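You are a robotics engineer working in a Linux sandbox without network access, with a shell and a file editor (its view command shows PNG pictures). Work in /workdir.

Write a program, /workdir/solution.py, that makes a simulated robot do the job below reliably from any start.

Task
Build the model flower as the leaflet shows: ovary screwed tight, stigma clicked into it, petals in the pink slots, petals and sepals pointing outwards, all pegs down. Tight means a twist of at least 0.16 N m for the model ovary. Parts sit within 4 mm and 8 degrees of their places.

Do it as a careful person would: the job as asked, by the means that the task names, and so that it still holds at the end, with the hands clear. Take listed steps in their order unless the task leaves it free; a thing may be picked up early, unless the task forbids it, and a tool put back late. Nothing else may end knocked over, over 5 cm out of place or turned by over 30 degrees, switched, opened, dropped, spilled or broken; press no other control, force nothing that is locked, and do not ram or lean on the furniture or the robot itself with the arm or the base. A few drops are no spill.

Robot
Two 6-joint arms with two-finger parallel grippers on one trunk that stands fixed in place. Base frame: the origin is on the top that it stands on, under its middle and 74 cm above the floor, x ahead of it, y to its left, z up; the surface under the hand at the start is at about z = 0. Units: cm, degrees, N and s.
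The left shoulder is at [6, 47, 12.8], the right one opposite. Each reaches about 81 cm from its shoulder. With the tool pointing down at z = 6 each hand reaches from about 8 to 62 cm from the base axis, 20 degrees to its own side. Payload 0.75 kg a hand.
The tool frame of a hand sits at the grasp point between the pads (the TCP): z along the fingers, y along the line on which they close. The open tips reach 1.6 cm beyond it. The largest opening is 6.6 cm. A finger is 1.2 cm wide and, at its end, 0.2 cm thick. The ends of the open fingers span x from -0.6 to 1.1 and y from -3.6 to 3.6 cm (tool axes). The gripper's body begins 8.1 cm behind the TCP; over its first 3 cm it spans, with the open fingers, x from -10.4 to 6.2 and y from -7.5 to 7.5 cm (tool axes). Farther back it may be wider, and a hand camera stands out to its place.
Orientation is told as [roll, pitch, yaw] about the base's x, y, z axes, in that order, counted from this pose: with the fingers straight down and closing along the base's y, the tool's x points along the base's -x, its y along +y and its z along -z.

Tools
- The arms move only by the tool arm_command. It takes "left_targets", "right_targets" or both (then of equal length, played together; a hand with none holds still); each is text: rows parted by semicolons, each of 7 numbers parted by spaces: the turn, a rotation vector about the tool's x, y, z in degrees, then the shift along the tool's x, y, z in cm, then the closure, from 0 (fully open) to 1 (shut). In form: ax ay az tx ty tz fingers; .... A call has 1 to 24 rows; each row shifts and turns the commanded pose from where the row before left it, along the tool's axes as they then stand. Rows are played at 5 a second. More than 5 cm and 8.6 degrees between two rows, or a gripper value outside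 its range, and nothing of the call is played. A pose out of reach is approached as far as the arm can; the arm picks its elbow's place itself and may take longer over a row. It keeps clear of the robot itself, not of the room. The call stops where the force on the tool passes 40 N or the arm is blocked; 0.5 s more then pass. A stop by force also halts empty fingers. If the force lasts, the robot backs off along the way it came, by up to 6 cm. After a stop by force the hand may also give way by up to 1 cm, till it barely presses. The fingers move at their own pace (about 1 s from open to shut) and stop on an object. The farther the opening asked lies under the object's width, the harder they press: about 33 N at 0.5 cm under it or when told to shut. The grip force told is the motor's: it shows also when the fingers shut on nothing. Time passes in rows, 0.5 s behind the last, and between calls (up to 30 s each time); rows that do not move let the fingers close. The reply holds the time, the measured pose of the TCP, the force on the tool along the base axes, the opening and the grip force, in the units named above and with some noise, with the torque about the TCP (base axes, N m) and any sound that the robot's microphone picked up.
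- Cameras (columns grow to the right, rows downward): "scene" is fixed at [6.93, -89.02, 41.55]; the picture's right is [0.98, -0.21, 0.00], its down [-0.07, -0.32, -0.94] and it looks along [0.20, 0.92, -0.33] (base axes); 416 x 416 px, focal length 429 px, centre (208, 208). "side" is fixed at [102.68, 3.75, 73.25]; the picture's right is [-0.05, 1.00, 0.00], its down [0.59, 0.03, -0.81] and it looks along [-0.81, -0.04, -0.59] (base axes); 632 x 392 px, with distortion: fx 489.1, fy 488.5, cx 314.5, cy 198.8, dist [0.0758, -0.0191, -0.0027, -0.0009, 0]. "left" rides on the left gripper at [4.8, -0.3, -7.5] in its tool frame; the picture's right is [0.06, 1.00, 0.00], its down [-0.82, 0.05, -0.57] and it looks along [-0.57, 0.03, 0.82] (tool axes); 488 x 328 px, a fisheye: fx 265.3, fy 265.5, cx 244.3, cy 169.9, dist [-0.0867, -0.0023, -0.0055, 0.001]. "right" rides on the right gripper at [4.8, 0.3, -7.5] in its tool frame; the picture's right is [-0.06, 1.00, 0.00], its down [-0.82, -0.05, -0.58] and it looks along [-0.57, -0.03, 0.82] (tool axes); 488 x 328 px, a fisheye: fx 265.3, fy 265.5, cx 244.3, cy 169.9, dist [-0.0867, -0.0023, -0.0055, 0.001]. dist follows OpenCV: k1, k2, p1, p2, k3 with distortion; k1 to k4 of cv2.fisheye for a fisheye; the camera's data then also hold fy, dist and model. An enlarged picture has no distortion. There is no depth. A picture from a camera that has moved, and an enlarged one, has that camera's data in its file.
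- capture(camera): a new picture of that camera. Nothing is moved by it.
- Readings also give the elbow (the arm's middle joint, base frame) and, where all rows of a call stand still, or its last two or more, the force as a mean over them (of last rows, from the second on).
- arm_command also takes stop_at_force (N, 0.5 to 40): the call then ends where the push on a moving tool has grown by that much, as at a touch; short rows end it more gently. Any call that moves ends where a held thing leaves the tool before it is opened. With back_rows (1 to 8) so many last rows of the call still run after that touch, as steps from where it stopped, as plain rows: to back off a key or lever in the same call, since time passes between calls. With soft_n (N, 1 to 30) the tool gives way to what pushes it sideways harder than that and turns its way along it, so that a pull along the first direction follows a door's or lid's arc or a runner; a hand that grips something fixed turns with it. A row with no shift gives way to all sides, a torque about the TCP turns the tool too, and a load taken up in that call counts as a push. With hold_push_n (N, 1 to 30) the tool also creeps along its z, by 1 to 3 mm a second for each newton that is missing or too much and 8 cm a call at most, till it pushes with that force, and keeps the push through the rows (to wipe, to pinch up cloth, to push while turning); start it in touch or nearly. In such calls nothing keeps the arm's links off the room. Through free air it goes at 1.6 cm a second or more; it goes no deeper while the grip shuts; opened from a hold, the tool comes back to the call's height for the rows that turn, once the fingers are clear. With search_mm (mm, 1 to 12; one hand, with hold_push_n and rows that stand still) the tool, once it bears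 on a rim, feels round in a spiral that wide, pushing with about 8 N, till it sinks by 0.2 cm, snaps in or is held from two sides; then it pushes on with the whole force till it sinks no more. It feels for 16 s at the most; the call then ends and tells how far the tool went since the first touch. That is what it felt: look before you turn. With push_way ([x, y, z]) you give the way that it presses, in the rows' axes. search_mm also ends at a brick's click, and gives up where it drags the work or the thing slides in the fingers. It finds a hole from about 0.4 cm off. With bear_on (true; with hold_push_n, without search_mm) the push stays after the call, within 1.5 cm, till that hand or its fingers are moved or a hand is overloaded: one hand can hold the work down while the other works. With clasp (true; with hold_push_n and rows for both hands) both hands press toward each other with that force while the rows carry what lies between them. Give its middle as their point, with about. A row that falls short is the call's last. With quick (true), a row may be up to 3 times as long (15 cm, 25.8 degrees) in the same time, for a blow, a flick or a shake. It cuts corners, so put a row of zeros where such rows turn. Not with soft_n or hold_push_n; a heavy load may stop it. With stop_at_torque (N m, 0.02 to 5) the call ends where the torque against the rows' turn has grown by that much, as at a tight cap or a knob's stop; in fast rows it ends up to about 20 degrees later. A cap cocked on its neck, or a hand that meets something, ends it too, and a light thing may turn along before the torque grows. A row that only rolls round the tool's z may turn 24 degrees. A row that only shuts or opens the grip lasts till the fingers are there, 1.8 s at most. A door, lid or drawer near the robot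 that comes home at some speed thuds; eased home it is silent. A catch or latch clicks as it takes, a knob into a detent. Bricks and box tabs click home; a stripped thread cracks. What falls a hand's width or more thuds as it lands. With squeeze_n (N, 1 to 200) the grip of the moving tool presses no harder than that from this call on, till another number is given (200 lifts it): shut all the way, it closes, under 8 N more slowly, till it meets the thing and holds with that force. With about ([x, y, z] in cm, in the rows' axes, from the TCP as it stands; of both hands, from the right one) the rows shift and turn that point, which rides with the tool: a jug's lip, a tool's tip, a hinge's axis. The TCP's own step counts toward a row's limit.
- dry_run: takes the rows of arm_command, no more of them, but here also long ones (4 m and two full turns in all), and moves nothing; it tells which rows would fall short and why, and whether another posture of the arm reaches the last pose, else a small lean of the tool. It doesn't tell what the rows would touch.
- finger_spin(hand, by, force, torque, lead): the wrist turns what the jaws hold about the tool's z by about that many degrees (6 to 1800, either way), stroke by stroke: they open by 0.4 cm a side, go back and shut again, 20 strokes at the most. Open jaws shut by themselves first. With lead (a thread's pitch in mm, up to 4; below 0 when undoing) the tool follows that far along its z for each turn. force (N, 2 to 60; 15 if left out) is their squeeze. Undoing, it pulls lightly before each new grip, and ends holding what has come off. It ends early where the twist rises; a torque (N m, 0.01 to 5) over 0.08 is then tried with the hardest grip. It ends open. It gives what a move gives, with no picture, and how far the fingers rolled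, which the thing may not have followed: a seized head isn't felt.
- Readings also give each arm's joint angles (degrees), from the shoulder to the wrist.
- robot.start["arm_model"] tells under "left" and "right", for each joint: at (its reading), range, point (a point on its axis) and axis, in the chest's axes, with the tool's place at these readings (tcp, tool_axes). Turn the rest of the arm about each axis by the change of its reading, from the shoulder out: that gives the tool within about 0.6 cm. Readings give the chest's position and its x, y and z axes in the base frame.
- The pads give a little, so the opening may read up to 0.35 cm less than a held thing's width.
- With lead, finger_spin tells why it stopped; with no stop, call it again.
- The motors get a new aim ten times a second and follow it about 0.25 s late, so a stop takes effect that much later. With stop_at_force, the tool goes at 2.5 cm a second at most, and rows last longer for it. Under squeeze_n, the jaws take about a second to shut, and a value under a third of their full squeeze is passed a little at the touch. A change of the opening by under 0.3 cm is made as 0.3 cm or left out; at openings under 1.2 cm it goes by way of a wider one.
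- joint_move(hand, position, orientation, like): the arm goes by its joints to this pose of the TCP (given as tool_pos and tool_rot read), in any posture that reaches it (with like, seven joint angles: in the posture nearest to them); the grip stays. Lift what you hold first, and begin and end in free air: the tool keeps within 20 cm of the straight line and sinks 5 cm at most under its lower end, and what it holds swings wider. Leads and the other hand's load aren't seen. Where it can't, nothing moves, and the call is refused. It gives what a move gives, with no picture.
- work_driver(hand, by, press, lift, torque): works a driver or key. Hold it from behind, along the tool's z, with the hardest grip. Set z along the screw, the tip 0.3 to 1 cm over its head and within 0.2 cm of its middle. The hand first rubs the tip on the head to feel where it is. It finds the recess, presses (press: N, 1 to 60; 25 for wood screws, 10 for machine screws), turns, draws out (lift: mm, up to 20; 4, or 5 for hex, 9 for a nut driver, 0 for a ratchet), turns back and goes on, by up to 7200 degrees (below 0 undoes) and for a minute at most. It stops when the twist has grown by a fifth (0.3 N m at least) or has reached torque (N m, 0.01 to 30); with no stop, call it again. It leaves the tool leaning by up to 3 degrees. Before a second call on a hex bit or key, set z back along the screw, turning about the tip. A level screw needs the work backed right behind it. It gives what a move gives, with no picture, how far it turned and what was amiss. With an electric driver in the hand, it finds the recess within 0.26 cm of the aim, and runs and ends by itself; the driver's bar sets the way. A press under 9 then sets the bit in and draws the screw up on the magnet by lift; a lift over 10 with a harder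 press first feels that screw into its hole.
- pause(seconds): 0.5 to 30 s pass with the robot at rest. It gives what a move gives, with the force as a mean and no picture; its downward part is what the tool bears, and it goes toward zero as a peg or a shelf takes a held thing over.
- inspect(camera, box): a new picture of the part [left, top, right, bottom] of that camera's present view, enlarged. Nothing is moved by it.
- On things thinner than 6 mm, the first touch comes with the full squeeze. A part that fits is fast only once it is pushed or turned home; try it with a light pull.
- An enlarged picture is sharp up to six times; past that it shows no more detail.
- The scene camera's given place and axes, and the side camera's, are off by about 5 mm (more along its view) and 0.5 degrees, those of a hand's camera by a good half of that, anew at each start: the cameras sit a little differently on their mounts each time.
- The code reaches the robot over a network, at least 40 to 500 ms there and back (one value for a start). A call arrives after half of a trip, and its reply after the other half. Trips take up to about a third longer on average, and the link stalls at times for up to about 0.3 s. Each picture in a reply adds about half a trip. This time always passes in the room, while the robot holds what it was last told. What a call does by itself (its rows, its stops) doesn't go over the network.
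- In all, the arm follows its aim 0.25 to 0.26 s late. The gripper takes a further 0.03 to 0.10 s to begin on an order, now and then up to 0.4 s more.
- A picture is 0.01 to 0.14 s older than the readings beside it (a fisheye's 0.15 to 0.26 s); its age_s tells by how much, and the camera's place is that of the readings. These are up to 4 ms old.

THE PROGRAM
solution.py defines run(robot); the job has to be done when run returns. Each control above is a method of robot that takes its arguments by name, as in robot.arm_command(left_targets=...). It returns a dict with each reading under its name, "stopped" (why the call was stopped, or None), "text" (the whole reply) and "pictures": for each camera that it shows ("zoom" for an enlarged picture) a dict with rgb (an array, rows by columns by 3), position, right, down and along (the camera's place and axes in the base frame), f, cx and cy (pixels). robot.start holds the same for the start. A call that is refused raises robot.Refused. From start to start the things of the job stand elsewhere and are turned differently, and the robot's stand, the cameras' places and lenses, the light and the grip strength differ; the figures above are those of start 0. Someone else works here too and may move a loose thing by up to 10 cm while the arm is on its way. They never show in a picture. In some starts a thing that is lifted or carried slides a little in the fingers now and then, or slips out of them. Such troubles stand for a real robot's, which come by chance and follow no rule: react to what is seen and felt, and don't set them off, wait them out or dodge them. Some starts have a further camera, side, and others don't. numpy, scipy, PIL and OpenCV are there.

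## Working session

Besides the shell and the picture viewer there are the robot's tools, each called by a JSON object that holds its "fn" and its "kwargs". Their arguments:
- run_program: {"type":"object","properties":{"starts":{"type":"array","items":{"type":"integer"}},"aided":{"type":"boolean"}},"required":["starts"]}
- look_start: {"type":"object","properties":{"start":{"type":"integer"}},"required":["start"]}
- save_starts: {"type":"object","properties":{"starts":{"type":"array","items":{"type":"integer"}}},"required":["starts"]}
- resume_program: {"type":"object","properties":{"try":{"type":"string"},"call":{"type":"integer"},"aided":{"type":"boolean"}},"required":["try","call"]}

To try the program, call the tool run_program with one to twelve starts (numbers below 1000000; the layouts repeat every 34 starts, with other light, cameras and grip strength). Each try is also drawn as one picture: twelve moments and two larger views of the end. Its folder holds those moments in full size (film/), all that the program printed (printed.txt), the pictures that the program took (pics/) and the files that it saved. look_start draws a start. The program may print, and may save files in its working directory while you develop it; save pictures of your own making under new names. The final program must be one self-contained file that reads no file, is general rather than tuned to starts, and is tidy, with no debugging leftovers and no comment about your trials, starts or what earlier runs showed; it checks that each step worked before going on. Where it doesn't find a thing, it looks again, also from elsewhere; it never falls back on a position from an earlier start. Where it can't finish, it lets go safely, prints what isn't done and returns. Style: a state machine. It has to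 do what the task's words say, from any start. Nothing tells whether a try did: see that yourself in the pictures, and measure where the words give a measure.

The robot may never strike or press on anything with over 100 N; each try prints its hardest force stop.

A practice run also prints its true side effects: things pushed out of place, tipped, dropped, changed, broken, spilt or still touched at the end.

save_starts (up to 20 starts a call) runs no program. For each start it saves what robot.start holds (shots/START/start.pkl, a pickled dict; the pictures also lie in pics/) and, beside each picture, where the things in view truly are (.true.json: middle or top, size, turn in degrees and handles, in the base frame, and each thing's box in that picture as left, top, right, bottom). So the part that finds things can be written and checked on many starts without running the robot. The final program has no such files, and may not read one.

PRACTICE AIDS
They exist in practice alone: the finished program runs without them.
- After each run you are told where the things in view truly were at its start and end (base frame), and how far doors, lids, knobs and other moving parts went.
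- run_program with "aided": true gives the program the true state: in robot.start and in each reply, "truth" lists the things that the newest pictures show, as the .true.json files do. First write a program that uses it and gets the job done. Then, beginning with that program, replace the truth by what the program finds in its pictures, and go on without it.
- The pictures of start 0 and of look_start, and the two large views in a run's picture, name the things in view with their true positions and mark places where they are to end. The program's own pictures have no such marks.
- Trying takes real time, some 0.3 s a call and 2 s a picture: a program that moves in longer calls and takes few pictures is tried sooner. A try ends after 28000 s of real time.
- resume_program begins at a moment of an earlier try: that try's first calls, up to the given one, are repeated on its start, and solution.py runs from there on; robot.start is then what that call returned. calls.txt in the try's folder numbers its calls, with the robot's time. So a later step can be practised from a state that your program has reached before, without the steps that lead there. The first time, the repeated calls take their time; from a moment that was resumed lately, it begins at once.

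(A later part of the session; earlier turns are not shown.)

View /workdir/view/a.png

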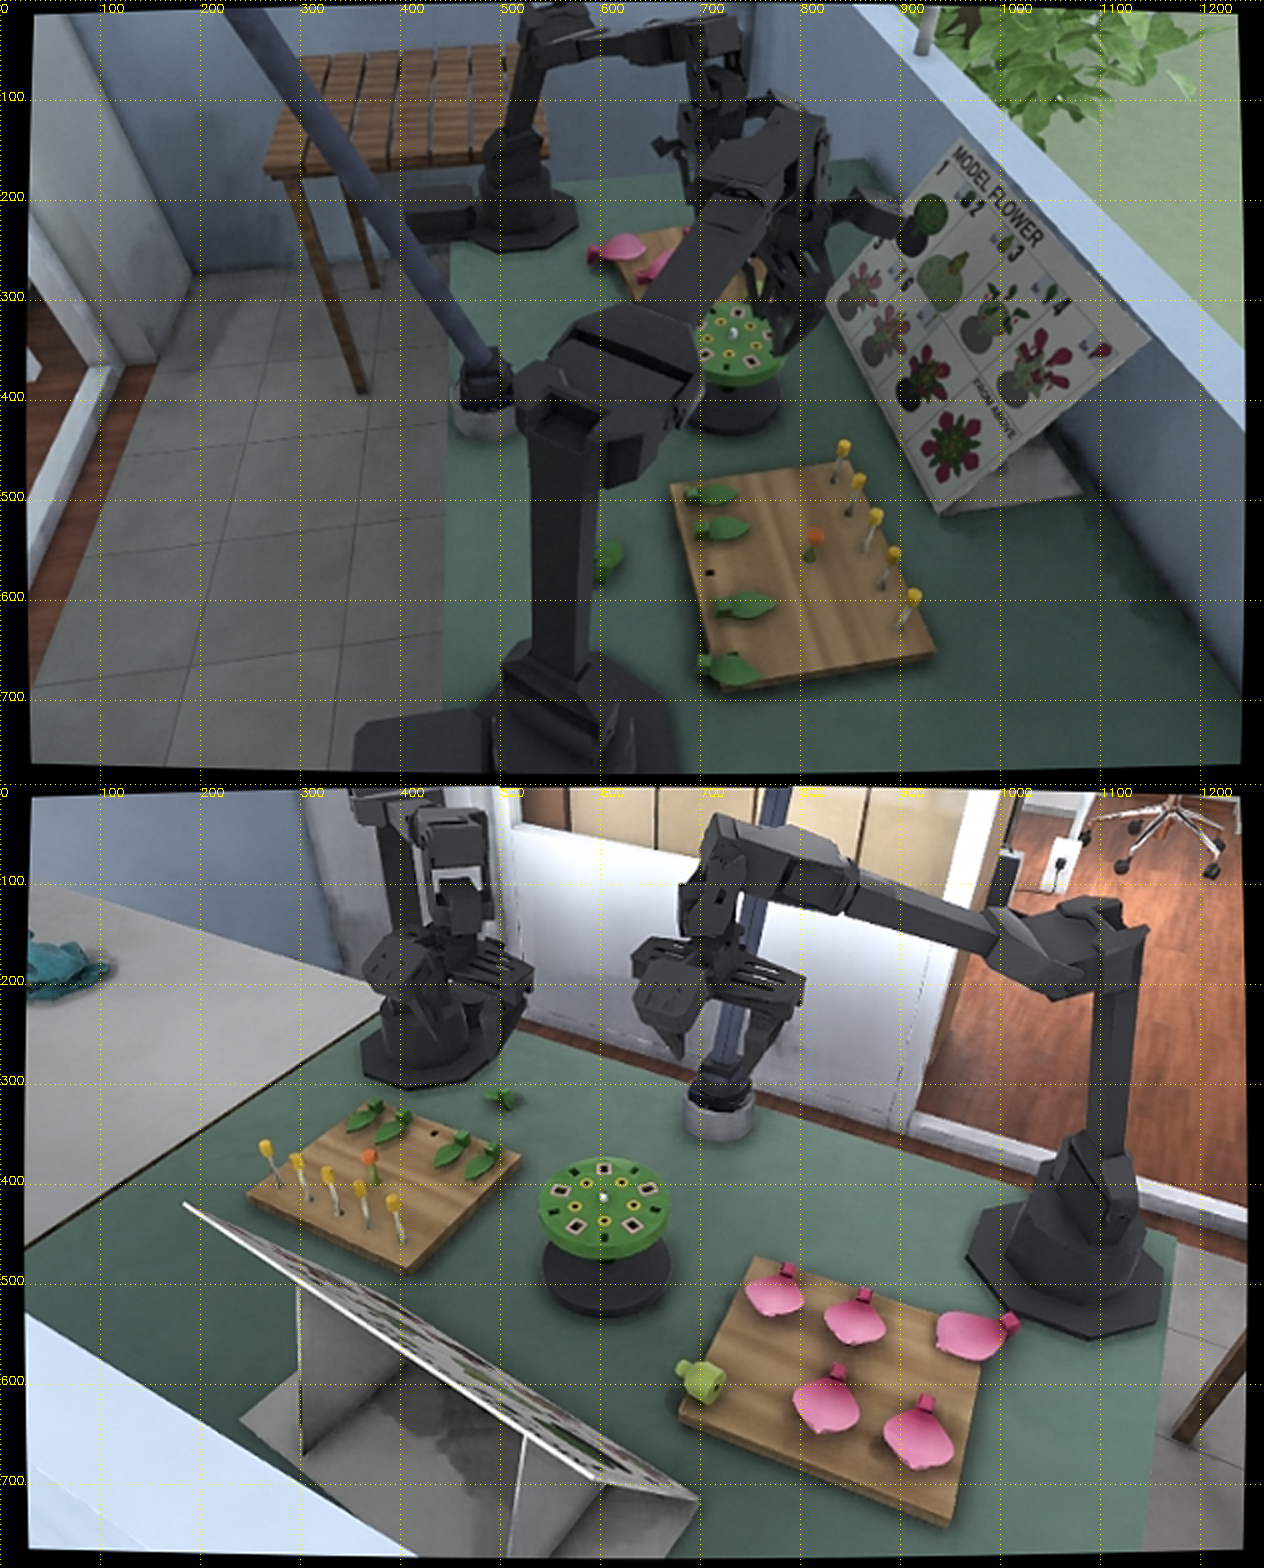

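```bash
cd /workdir; ls -la . src dev
```

```text
.:
total 52
drwxr-xr-x  9 agent agent 4096 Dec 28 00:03 .
drwxr-xr-x 22 root  root  4096 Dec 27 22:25 ..
drwxr-xr-x  2 agent agent 4096 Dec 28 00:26 dev
drwxr-xr-x  2 agent agent 4096 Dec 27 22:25 pics
drwxr-xr-x 13 agent agent 4096 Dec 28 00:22 runs
drwxr-xr-x 36 agent agent 4096 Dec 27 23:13 shots
-rw-r--r--  1 agent agent 9537 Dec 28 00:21 solution.py
drwxr-xr-x  2 agent agent 4096 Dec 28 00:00 src
drwxr-xr-x  3 agent agent 4096 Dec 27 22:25 start0
drwxr-xr-x  2 agent agent 4096 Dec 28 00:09 view

dev:
total 112424
drwxr-xr-x 2 agent agent     4096 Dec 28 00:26 .
drwxr-xr-x 9 agent agent     4096 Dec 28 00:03 ..
-rw-r--r-- 1 agent agent  2230818 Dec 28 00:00 cal2.pkl
-rw-r--r-- 1 agent agent     1712 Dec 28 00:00 cal2.py
-rw-r--r-- 1 agent agent     1102 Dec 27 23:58 col1.py
-rw-r--r-- 1 agent agent      678 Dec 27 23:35 common.py
-rw-r--r-- 1 agent agent     2114 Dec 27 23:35 disc1.py
-rw-r--r-- 1 agent agent     1827 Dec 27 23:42 disc2.py
-rw-r--r-- 1 agent agent 31461629 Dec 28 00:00 discD.pkl
-rw-r--r-- 1 agent agent     1320 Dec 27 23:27 e1.py
-rw-r--r-- 1 agent agent     2640 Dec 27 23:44 e2.py
-rw-r--r-- 1 agent agent     1864 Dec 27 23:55 e3.py
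-rw-r--r-- 1 agent agent     1958 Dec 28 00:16 e4.py
-rw-r--r-- 1 agent agent     1235 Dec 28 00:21 e5.py
-rw-r--r-- 1 agent agent     3707 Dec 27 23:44 explib.py
-rw-r--r-- 1 agent agent 49777535 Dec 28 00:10 fingerV.pkl
-rw-r--r-- 1 agent agent     3503 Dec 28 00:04 fit.py
-rw-r--r-- 1 agent agent     3310 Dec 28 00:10 fit_finger.py
-rw-r--r-- 1 agent agent     1067 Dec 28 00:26 fit_leaf.py
-rw-r--r-- 1 agent agent     1124 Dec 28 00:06 fit_petal.py
-rw-r--r-- 1 agent agent     1827 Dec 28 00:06 fit_round.py
-rw-r--r-- 1 agent agent     1883 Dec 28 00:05 fit_sepal.py
-rw-r--r-- 1 agent agent     1109 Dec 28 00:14 fit_stand.py
-rw-r--r-- 1 agent agent      916 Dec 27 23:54 fr1.py
-rw-r--r-- 1 agent agent      896 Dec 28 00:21 fr2.py
-rw-r--r-- 1 agent agent      360 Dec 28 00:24 fr3.py
-rw-r--r-- 1 agent agent     2128 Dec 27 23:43 kin1.py
-rw-r--r-- 1 agent agent      754 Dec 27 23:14 mont.py
-rw-r--r-- 1 agent agent 31475650 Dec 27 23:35 obs.pkl
-rw-r--r-- 1 agent agent     1329 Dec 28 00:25 ortho.py
-rw-r--r-- 1 agent agent      878 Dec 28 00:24 plot.py
-rw-r--r-- 1 agent agent      366 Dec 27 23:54 showlog.py
-rw-r--r-- 1 agent agent      584 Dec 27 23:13 summ.py
-rw-r--r-- 1 agent agent    41991 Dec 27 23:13 summ.txt
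-rw-r--r-- 1 agent agent      534 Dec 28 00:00 tint1.py

src:
total 32
drwxr-xr-x 2 agent agent 4096 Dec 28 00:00 .
drwxr-xr-x 9 agent agent 4096 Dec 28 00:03 ..
-rw-r--r-- 1 agent agent 4595 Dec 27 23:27 a_geom.py
-rw-r--r-- 1 agent agent 3131 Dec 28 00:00 b_shapes.py
-rw-r--r-- 1 agent agent 9029 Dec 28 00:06 d_vision.py
```

```bash
cd /workdir; cat src/a_geom.py src/b_shapes.py src/d_vision.py
```

```text
import itertools
import math

import cv2
import numpy as np
from scipy.spatial.transform import Rotation

HANDS = ("left", "right")
EX, EY, EZ = np.eye(3)


# ---------------------------------------------------------------- geometry

def unit(v):
    v = np.asarray(v, float)
    return v / (np.linalg.norm(v, axis=-1, keepdims=True) + 1e-12)


def rot(vec):
    """Rotation matrix of a rotation vector in degrees."""
    return cv2.Rodrigues(np.radians(np.asarray(vec, float)))[0]


def rotvec(R):
    return Rotation.from_matrix(R).as_rotvec(degrees=True)


def pose(R=np.eye(3), p=(0, 0, 0)):
    T = np.eye(4)
    T[:3, :3], T[:3, 3] = R, p
    return T


def shift(p):
    return pose(p=p)


def turn(vec):
    return pose(rot(vec))


def inv(T):
    return pose(T[:3, :3].T, -T[:3, :3].T @ T[:3, 3])


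def apply(T, pts):
    return np.asarray(pts, float) @ T[:3, :3].T + T[:3, 3]


def twist(v):
    """Pose of six numbers: a shift in cm, then a rotation vector in degrees."""
    return pose(rot(v[3:6]), v[:3])


def untwist(T):
    return np.concatenate([T[:3, 3], rotvec(T[:3, :3])])


def gap(A, B):
    """Distance and angle between two poses."""
    cos = (np.trace(A[:3, :3].T @ B[:3, :3]) - 1) / 2
    return np.linalg.norm(A[:3, 3] - B[:3, 3]), math.degrees(math.acos(min(1, max(-1, cos))))


def blend(A, B, t):
    return pose(A[:3, :3] @ rot(t * rotvec(A[:3, :3].T @ B[:3, :3])), (1 - t) * A[:3, 3] + t * B[:3, 3])


def angle_between(a, b):
    return math.degrees(math.acos(min(1, max(-1, float(unit(a) @ unit(b))))))


def frame(z, x, p=(0, 0, 0)):
    """Pose with this z axis and with its x axis as near to x as can be."""
    z = unit(z)
    x = unit(np.asarray(x, float) - z * (z @ x))
    return pose(np.column_stack([x, np.cross(z, x), z]), p)


def heading(deg):
    return np.array([math.cos(math.radians(deg)), math.sin(math.radians(deg)), 0.0])


def azimuth(v):
    return math.degrees(math.atan2(v[1], v[0]))


def wrap(deg, period=360):
    return (deg + period / 2) % period - period / 2


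def rot_y(deg):
    c, s = math.cos(math.radians(deg)), math.sin(math.radians(deg))
    return np.array([[c, 0, s], [0, 1, 0], [-s, 0, c]])


def rot_z(deg):
    c, s = math.cos(math.radians(deg)), math.sin(math.radians(deg))
    return np.array([[c, -s, 0], [s, c, 0], [0, 0, 1]])


# ---------------------------------------------------------------- kinematics

class Chain:
    """Closed-form kinematics of one arm; joints: waist, shoulder, elbow, roll, pitch, spin."""

    def __init__(self, hand, start):
        model = start["arm_model"][hand]
        points = np.array(model["point"]) + start["chest position"]
        self.sign = 1 if hand == "right" else -1
        self.shoulder = points[1]
        self.upper = np.linalg.norm(points[3] - points[1])
        self.fore = np.linalg.norm(points[5] - points[3])
        self.tool = np.linalg.norm(np.array(model["tcp"]) - model["point"][5])
        rise = (points[3] - points[1]) @ rot_z(self.sign * model["at"][0])
        self.kink = math.degrees(math.atan2(rise[0], rise[2])) - model["at"][1]
        self.limits = np.delete(np.array(model["range"]), 2, axis=0)

    def links(self, q):
        """Elbow, wrist and the tool's pose."""
        waist = rot_z(self.sign * q[0])
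        elbow = self.shoulder + self.upper * (waist @ rot_y(q[1] + self.kink))[:, 2]
        fore = waist @ rot_y(q[1] + q[2])
        wrist = elbow + self.fore * fore[:, 2]
        R = fore @ rot_z(self.sign * q[3]) @ rot_y(q[4]) @ rot_z(self.sign * q[5])
        return elbow, wrist, pose(R, wrist + self.tool * R[:, 2])

    def forward(self, q):
        return self.links(q)[2]

    def inverse(self, T):
        """Joint angles with the elbow up, or None where the arm is too short."""
        d = T[:3, 3] - self.tool * T[:3, 2] - self.shoulder
        length = np.linalg.norm(d)
        cos = (length ** 2 - self.upper ** 2 - self.fore ** 2) / (2 * self.upper * self.fore)
        if abs(cos) >= 1:
            return None
        bend = math.acos(cos)
        lean = math.acos(d[2] / length) - math.atan2(self.fore * math.sin(bend), self.upper + self.fore * cos)
        waist, shoulder, elbow = azimuth(d), math.degrees(lean) - self.kink, math.degrees(bend) + self.kink
        W = (rot_z(waist) @ rot_y(shoulder + elbow)).T @ T[:3, :3]
        pitch = math.degrees(math.acos(min(1, max(-1, W[2, 2]))))
        roll = math.degrees(math.atan2(W[1, 2], W[0, 2]))
        spin = math.degrees(math.atan2(W[2, 1], -W[2, 0]))
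        return np.array([self.sign * waist, shoulder, elbow, self.sign * roll, pitch, self.sign * spin])


# ---------------------------------------------------------------- shapes

class Shape:
    """Triangle mesh made of lofts; a loft is a stack of rings with one tint."""

    def __init__(self, lofts):
        vertices, faces, self.tints, owner = [], [], [], []
        for index, (rings, tint) in enumerate(lofts):
            rings = np.asarray(rings, float)
            count, n = rings.shape[:2]
            base, new = len(vertices), []
            for i, j in itertools.product(range(count - 1), range(n)):
                a, b = base + i * n + j, base + i * n + (j + 1) % n
                new += [(a, b, b + n), (a, b + n, a + n)]
            last = base + (count - 1) * n
            for j in range(n):
                new += [(base + count * n, base + (j + 1) % n, base + j),
                        (base + count * n + 1, last + j, last + (j + 1) % n)]
            vertices += [*rings.reshape(-1, 3), rings[0].mean(0), rings[-1].mean(0)]
            if np.linalg.det(np.array(vertices)[new]).sum() < 0:
                new = [face[::-1] for face in new]
            faces += new
            owner += [index] * len(new)
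            self.tints.append(tint)
        self.vertices, self.faces = np.array(vertices), np.array(faces)
        sides = {}
        for index, face in enumerate(faces):
            for k in range(3):
                sides.setdefault(tuple(sorted((face[k], face[k - 1]))), []).append((index, face[k - 2]))
        self.edges = np.array(list(sides))
        self.edge_faces, self.edge_apex = np.array(list(sides.values())).transpose(2, 0, 1)
        self.face_loft = np.array(owner)
        self.edge_loft = self.face_loft[self.edge_faces[:, 0]]
        a, b, c = self.vertices[self.faces].transpose(1, 0, 2)
        self.normals = unit(np.cross(b - a, c - a))
        self.offsets = (self.normals * a).sum(1)
        self.crease = (self.normals[self.edge_faces[:, 0]] * self.normals[self.edge_faces[:, 1]]).sum(1) < 0.5
        self.centre = (self.vertices.min(0) + self.vertices.max(0)) / 2
        self.radius = np.linalg.norm(self.vertices - self.centre, axis=1).max()

    def facing(self, eye):
        return self.normals @ eye > self.offsets


def square_rings(levels):
    """Rings of (z, half length, half width)."""
    return [[(x, y, z), (-x, y, z), (-x, -y, z), (x, -y, z)] for z, x, y in levels]


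def round_rings(levels, sides=20):
    """Rings of (z, radius)."""
    return [[r * heading(360 * k / sides) + z * EZ for k in range(sides)] for z, r in levels]


def blade_rings(stations, thickness):
    """Cross sections of a cupped blade from stations of (x, z, half width, rise of the rim)."""
    stations = np.asarray(stations, float)
    along = unit(np.gradient(stations[:, :2], axis=0))
    across = np.array([-1, -0.55, 0, 0.55, 1])
    rings = []
    for (x, z, width, rise), (dx, dz) in zip(stations, along):
        normal = np.array([-dz, 0, dx])
        middle = np.array([x, 0, z]) + np.outer(across * width, EY) + np.outer(rise * across ** 2, normal)
        rings.append([*(middle + normal * thickness / 2), *(middle - normal * thickness / 2)[::-1]])
    return rings


# ---------------------------------------------------------------- pictures

def step(x, width):
    return 0.5 + 0.5 * np.tanh(x / width)


MAT_CHROMA = np.array([-0.19, -0.08])
TINTS = {
    "green": lambda u, v, light: step(-0.48 - 0.6 * u - v, 0.06) * step(-0.17 + 0.2 * v - u, 0.03),
    "leaf": lambda u, v, light: step(-0.48 - 0.6 * u - v, 0.06) * step(-0.02 + 0.1 * v - u, 0.04),
    "lime": lambda u, v, light: step(-0.36 - v, 0.06) * step(u + 0.18 - 0.2 * v, 0.03) * step(0.02 - u, 0.04),
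    "pink": lambda u, v, light: step(u - 0.17, 0.05) * step(v + 0.12 - 0.15 * u, 0.04),
    "orange": lambda u, v, light: step(u - 0.45, 0.05) * step(-0.38 - v, 0.06),
    "yellow": lambda u, v, light: step(-0.68 - v, 0.08) * step(u + 0.02, 0.04) * step(0.48 - u, 0.05),
    "cream": lambda u, v, light: step(u + 0.08, 0.03) * step(0.14 - u, 0.03) * step(v + 0.28, 0.05),
    "wood": lambda u, v, light: step(u - 0.08, 0.04) * step(0.48 - u, 0.05) * step(-0.15 - v, 0.04)
    * step(v + 0.65, 0.06),
    "paper": lambda u, v, light: step(u + 0.11, 0.02) * step(0.1 - u, 0.03) * step(v + 0.14, 0.03)
    * step(light - 62, 6),
    "dark": lambda u, v, light: step(u + 0.14, 0.03) * step(0.16 - u, 0.04) * step(v + 0.16, 0.04)
    * step(85 - light, 10),
}


def chroma(rgb):
    logs = np.log(rgb + 6)
    return logs[..., 0] - logs[..., 1], logs[..., 2] - logs[..., 1]


def camera_pose(picture):
    U, _, V = np.linalg.svd(np.column_stack([picture["right"], picture["down"], picture["along"]]))
    return pose(U @ V, picture["position"])


def sample(image, px):
    px = np.asarray(px, np.float32)
    return cv2.remap(image, px[..., 0], px[..., 1], cv2.INTER_LINEAR, borderMode=cv2.BORDER_REPLICATE)


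class View:
    """A pinhole picture, the place of its camera and a map of how near the things are that hide others."""

    def __init__(self, picture, place, cast=(0, 0)):
        self.f, self.middle = picture["f"], np.array([picture["cx"], picture["cy"]]) - 0.5
        self.place, self.cast = place, cast
        self.image = cv2.GaussianBlur(picture["rgb"].astype(np.float32), (0, 0), 0.9)
        self.size = np.array(self.image.shape[1::-1])
        self.cover = np.full(self.image.shape[:2], 1e3, np.float32)
        self.masks = {}

    def tint(self, name):
        if name not in self.masks:
            u, v = chroma(self.image)
            self.masks[name] = TINTS[name](u - self.cast[0], v - self.cast[1], self.image[..., 1]).astype(np.float32)
        return self.masks[name]

    def pixels(self, local):
        return self.middle + self.f * local[..., :2] / np.maximum(local[..., 2:], 0.3)

    def project(self, pts):
        return self.pixels(apply(inv(self.place), pts))

    def rays(self, px):
        flat = (np.asarray(px, float) - self.middle) / self.f
        return np.concatenate([flat, np.ones_like(flat[..., :1])], -1) @ self.place[:3, :3].T

    def on_level(self, px, z):
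        """Where the rays through these pixels meet the level z."""
        rays = self.rays(px)
        return self.place[:3, 3] + rays * ((z - self.place[2, 3]) / np.minimum(rays[..., 2:], -1e-3))

    def inside(self, px, margin=2):
        return ((px >= margin) & (px < self.size - 1 - margin)).all(-1)

    def open_at(self, px, depth):
        """Whether points at these pixels and depths are in the picture and not hidden."""
        cols, rows = np.clip(np.round(px), 0, self.size - 1).astype(int).T
        return self.inside(px) & (self.cover[rows, cols] > depth)

    def triangles(self, shape, T):
        """Pixels and depths of the corners of the faces that are turned to the camera."""
        local = inv(self.place) @ T
        pts = apply(local, shape.vertices)
        front = shape.facing(inv(local)[:3, 3]) & (pts[shape.faces, 2].min(1) > 0.3)
        return self.pixels(pts)[shape.faces[front]], pts[shape.faces[front], 2], shape.face_loft[front]

    def silhouette(self, shape, T):
        mask = np.zeros(self.cover.shape, np.uint8)
        for corners in np.round(self.triangles(shape, T)[0] * 8).astype(np.int32):
            cv2.fillConvexPoly(mask, corners, 1, shift=3)
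        return mask

    def hide_behind(self, shape, T, margin=0.08, depth=None):
        """Notes that the shape, grown by a margin in cm, hides what lies behind it."""
        corners, depths, _ = self.triangles(shape, T)
        if not len(corners):
            return
        layer = np.full(self.cover.shape, 1e3, np.float32)
        for k in np.argsort(-depths.mean(1)):
            cv2.fillConvexPoly(layer, np.round(corners[k] * 8).astype(np.int32), float(depth or depths[k].mean()),
                               shift=3)
        size = 2 * int(margin * self.f / depths.max() + 1.5) + 1
        self.cover = np.minimum(self.cover, cv2.erode(layer, np.ones((size, size), np.uint8)))


def nearest_face(px, corners, depths):
    """Depth of the nearest of the triangles at each pixel, or a large number."""
    a, b, c = corners.transpose(1, 0, 2)
    area = (b - a)[:, 0] * (c - a)[:, 1] - (b - a)[:, 1] * (c - a)[:, 0]
    area = np.where(np.abs(area) < 1e-6, 1e-6, area)
    dx, dy = px[:, :1] - a[:, 0], px[:, 1:] - a[:, 1]
    s = (dx * (c - a)[:, 1] - dy * (c - a)[:, 0]) / area
    t = (dy * (b - a)[:, 0] - dx * (b - a)[:, 1]) / area
    near = (1 - s - t) / depths[:, 0] + s / depths[:, 1] + t / depths[:, 2]
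    return 1 / np.where((s >= 0) & (t >= 0) & (s + t <= 1), near, 1e-3).max(1, initial=1e-3)


class Outline:
    """Points on the visible edges of a shape, with their outward directions in the picture."""

    def __init__(self, view, shape, T, count=220, creases=False, floor=None):
        local = inv(view.place) @ T
        px = view.pixels(apply(local, shape.vertices))
        front = shape.facing(inv(local)[:3, 3])[shape.edge_faces]
        rim = front[:, 0] != front[:, 1]
        chosen = np.flatnonzero(rim | (creases & shape.crease & front.all(1)))
        a, b = shape.edges[chosen].T
        lengths = np.minimum(np.linalg.norm(px[b] - px[a], axis=1), 600) + 1e-6
        ends = np.cumsum(lengths)
        at = (np.arange(count) + 0.5) * ends[-1] / count
        k = np.searchsorted(ends, at)
        part, edge, a, b = 1 - (ends[k] - at) / lengths[k], chosen[k], a[k], b[k]
        points = shape.vertices[a] + part[:, None] * (shape.vertices[b] - shape.vertices[a])
        seen = apply(local, points)
        spots = view.pixels(seen)
        normals = unit(px[b] - px[a])[:, ::-1] * [1, -1]
        apex = px[shape.edge_apex[edge, np.where(front[edge, 0], 0, 1)]]
        normals *= np.where(((apex - px[a]) * normals).sum(1) > 0, -1, 1)[:, None]
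        corners, depths, _ = view.triangles(shape, T)
        behind = nearest_face(spots + normals * np.where(rim[edge], 1.5, 0)[:, None], corners, depths)
        outer = behind > 500
        keep = outer | (behind > seen[:, 2] + np.where(rim[edge], 0.25, -0.03))
        self.whole = max(1, (keep & outer).sum())
        keep &= view.open_at(spots, seen[:, 2])
        if floor is not None:
            keep &= apply(T, points)[:, 2] > floor
        self.points, self.spots, self.normals = points[keep], spots[keep], normals[keep]
        self.outer, self.edge, self.part = outer[keep], edge[keep], part[keep]
        self.tints = np.array(shape.tints)[shape.edge_loft[self.edge]]


def find_edges(view, spots, normals, tints, reach, outer=True):
    """Offset along each normal to the likeliest border of the tint, and how clear that border is (0 to 1)."""
    half = int(reach) + 4
    along = np.arange(-half, half + 1)
    lines = spots[:, None] + along[None, :, None] * normals[:, None]
    colours = sample(view.image, lines)
    own = np.zeros(lines.shape[:2], np.float32)
    for name in set(tints):
        own[tints == name] = sample(view.tint(name), lines[tints == name])
    slope = np.linalg.norm(colours[:, 2:] - colours[:, :-2], axis=2)
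    contrast = slope / (colours[:, 1:-1].mean(2) + 25)
    here, before, after = slope[:, 3:-3], slope[:, 2:-4], slope[:, 4:-2]
    inner, outside = np.maximum(own[:, 1:-7], own[:, 2:-6]), np.minimum(own[:, 7:-1], own[:, 6:-2])
    apart = np.where(np.reshape(outer, (-1, 1)), 1 - 0.6 * outside, 0.6)
    clear = np.tanh(np.maximum(contrast[:, 3:-3] - 0.025, 0) / 0.13) * inner * apart
    clear *= (here >= before) & (here > after)
    best = (clear * np.exp(-0.5 * (along[4:-4] / max(reach * 0.75, 1.5)) ** 2)).argmax(1)
    rows = np.arange(len(spots))
    bend = np.minimum(before - 2 * here + after, -1e-3)[rows, best]
    return along[4:-4][best] + np.clip(0.5 * (before - after)[rows, best] / bend, -0.5, 0.5), clear[rows, best]


def edge_jacobian(view, T, points, normals):
    """Change of each point's pixel along its normal with a small twist of the thing, in the thing's axes."""
    local = inv(view.place) @ T
    seen = apply(local, points)
    grad = np.column_stack([normals, -(normals * seen[:, :2]).sum(1) / seen[:, 2]]) * (view.f / seen[:, 2:])
    grad = grad @ local[:3, :3]
    return np.hstack([grad, np.cross(points, grad) * math.pi / 180])
```

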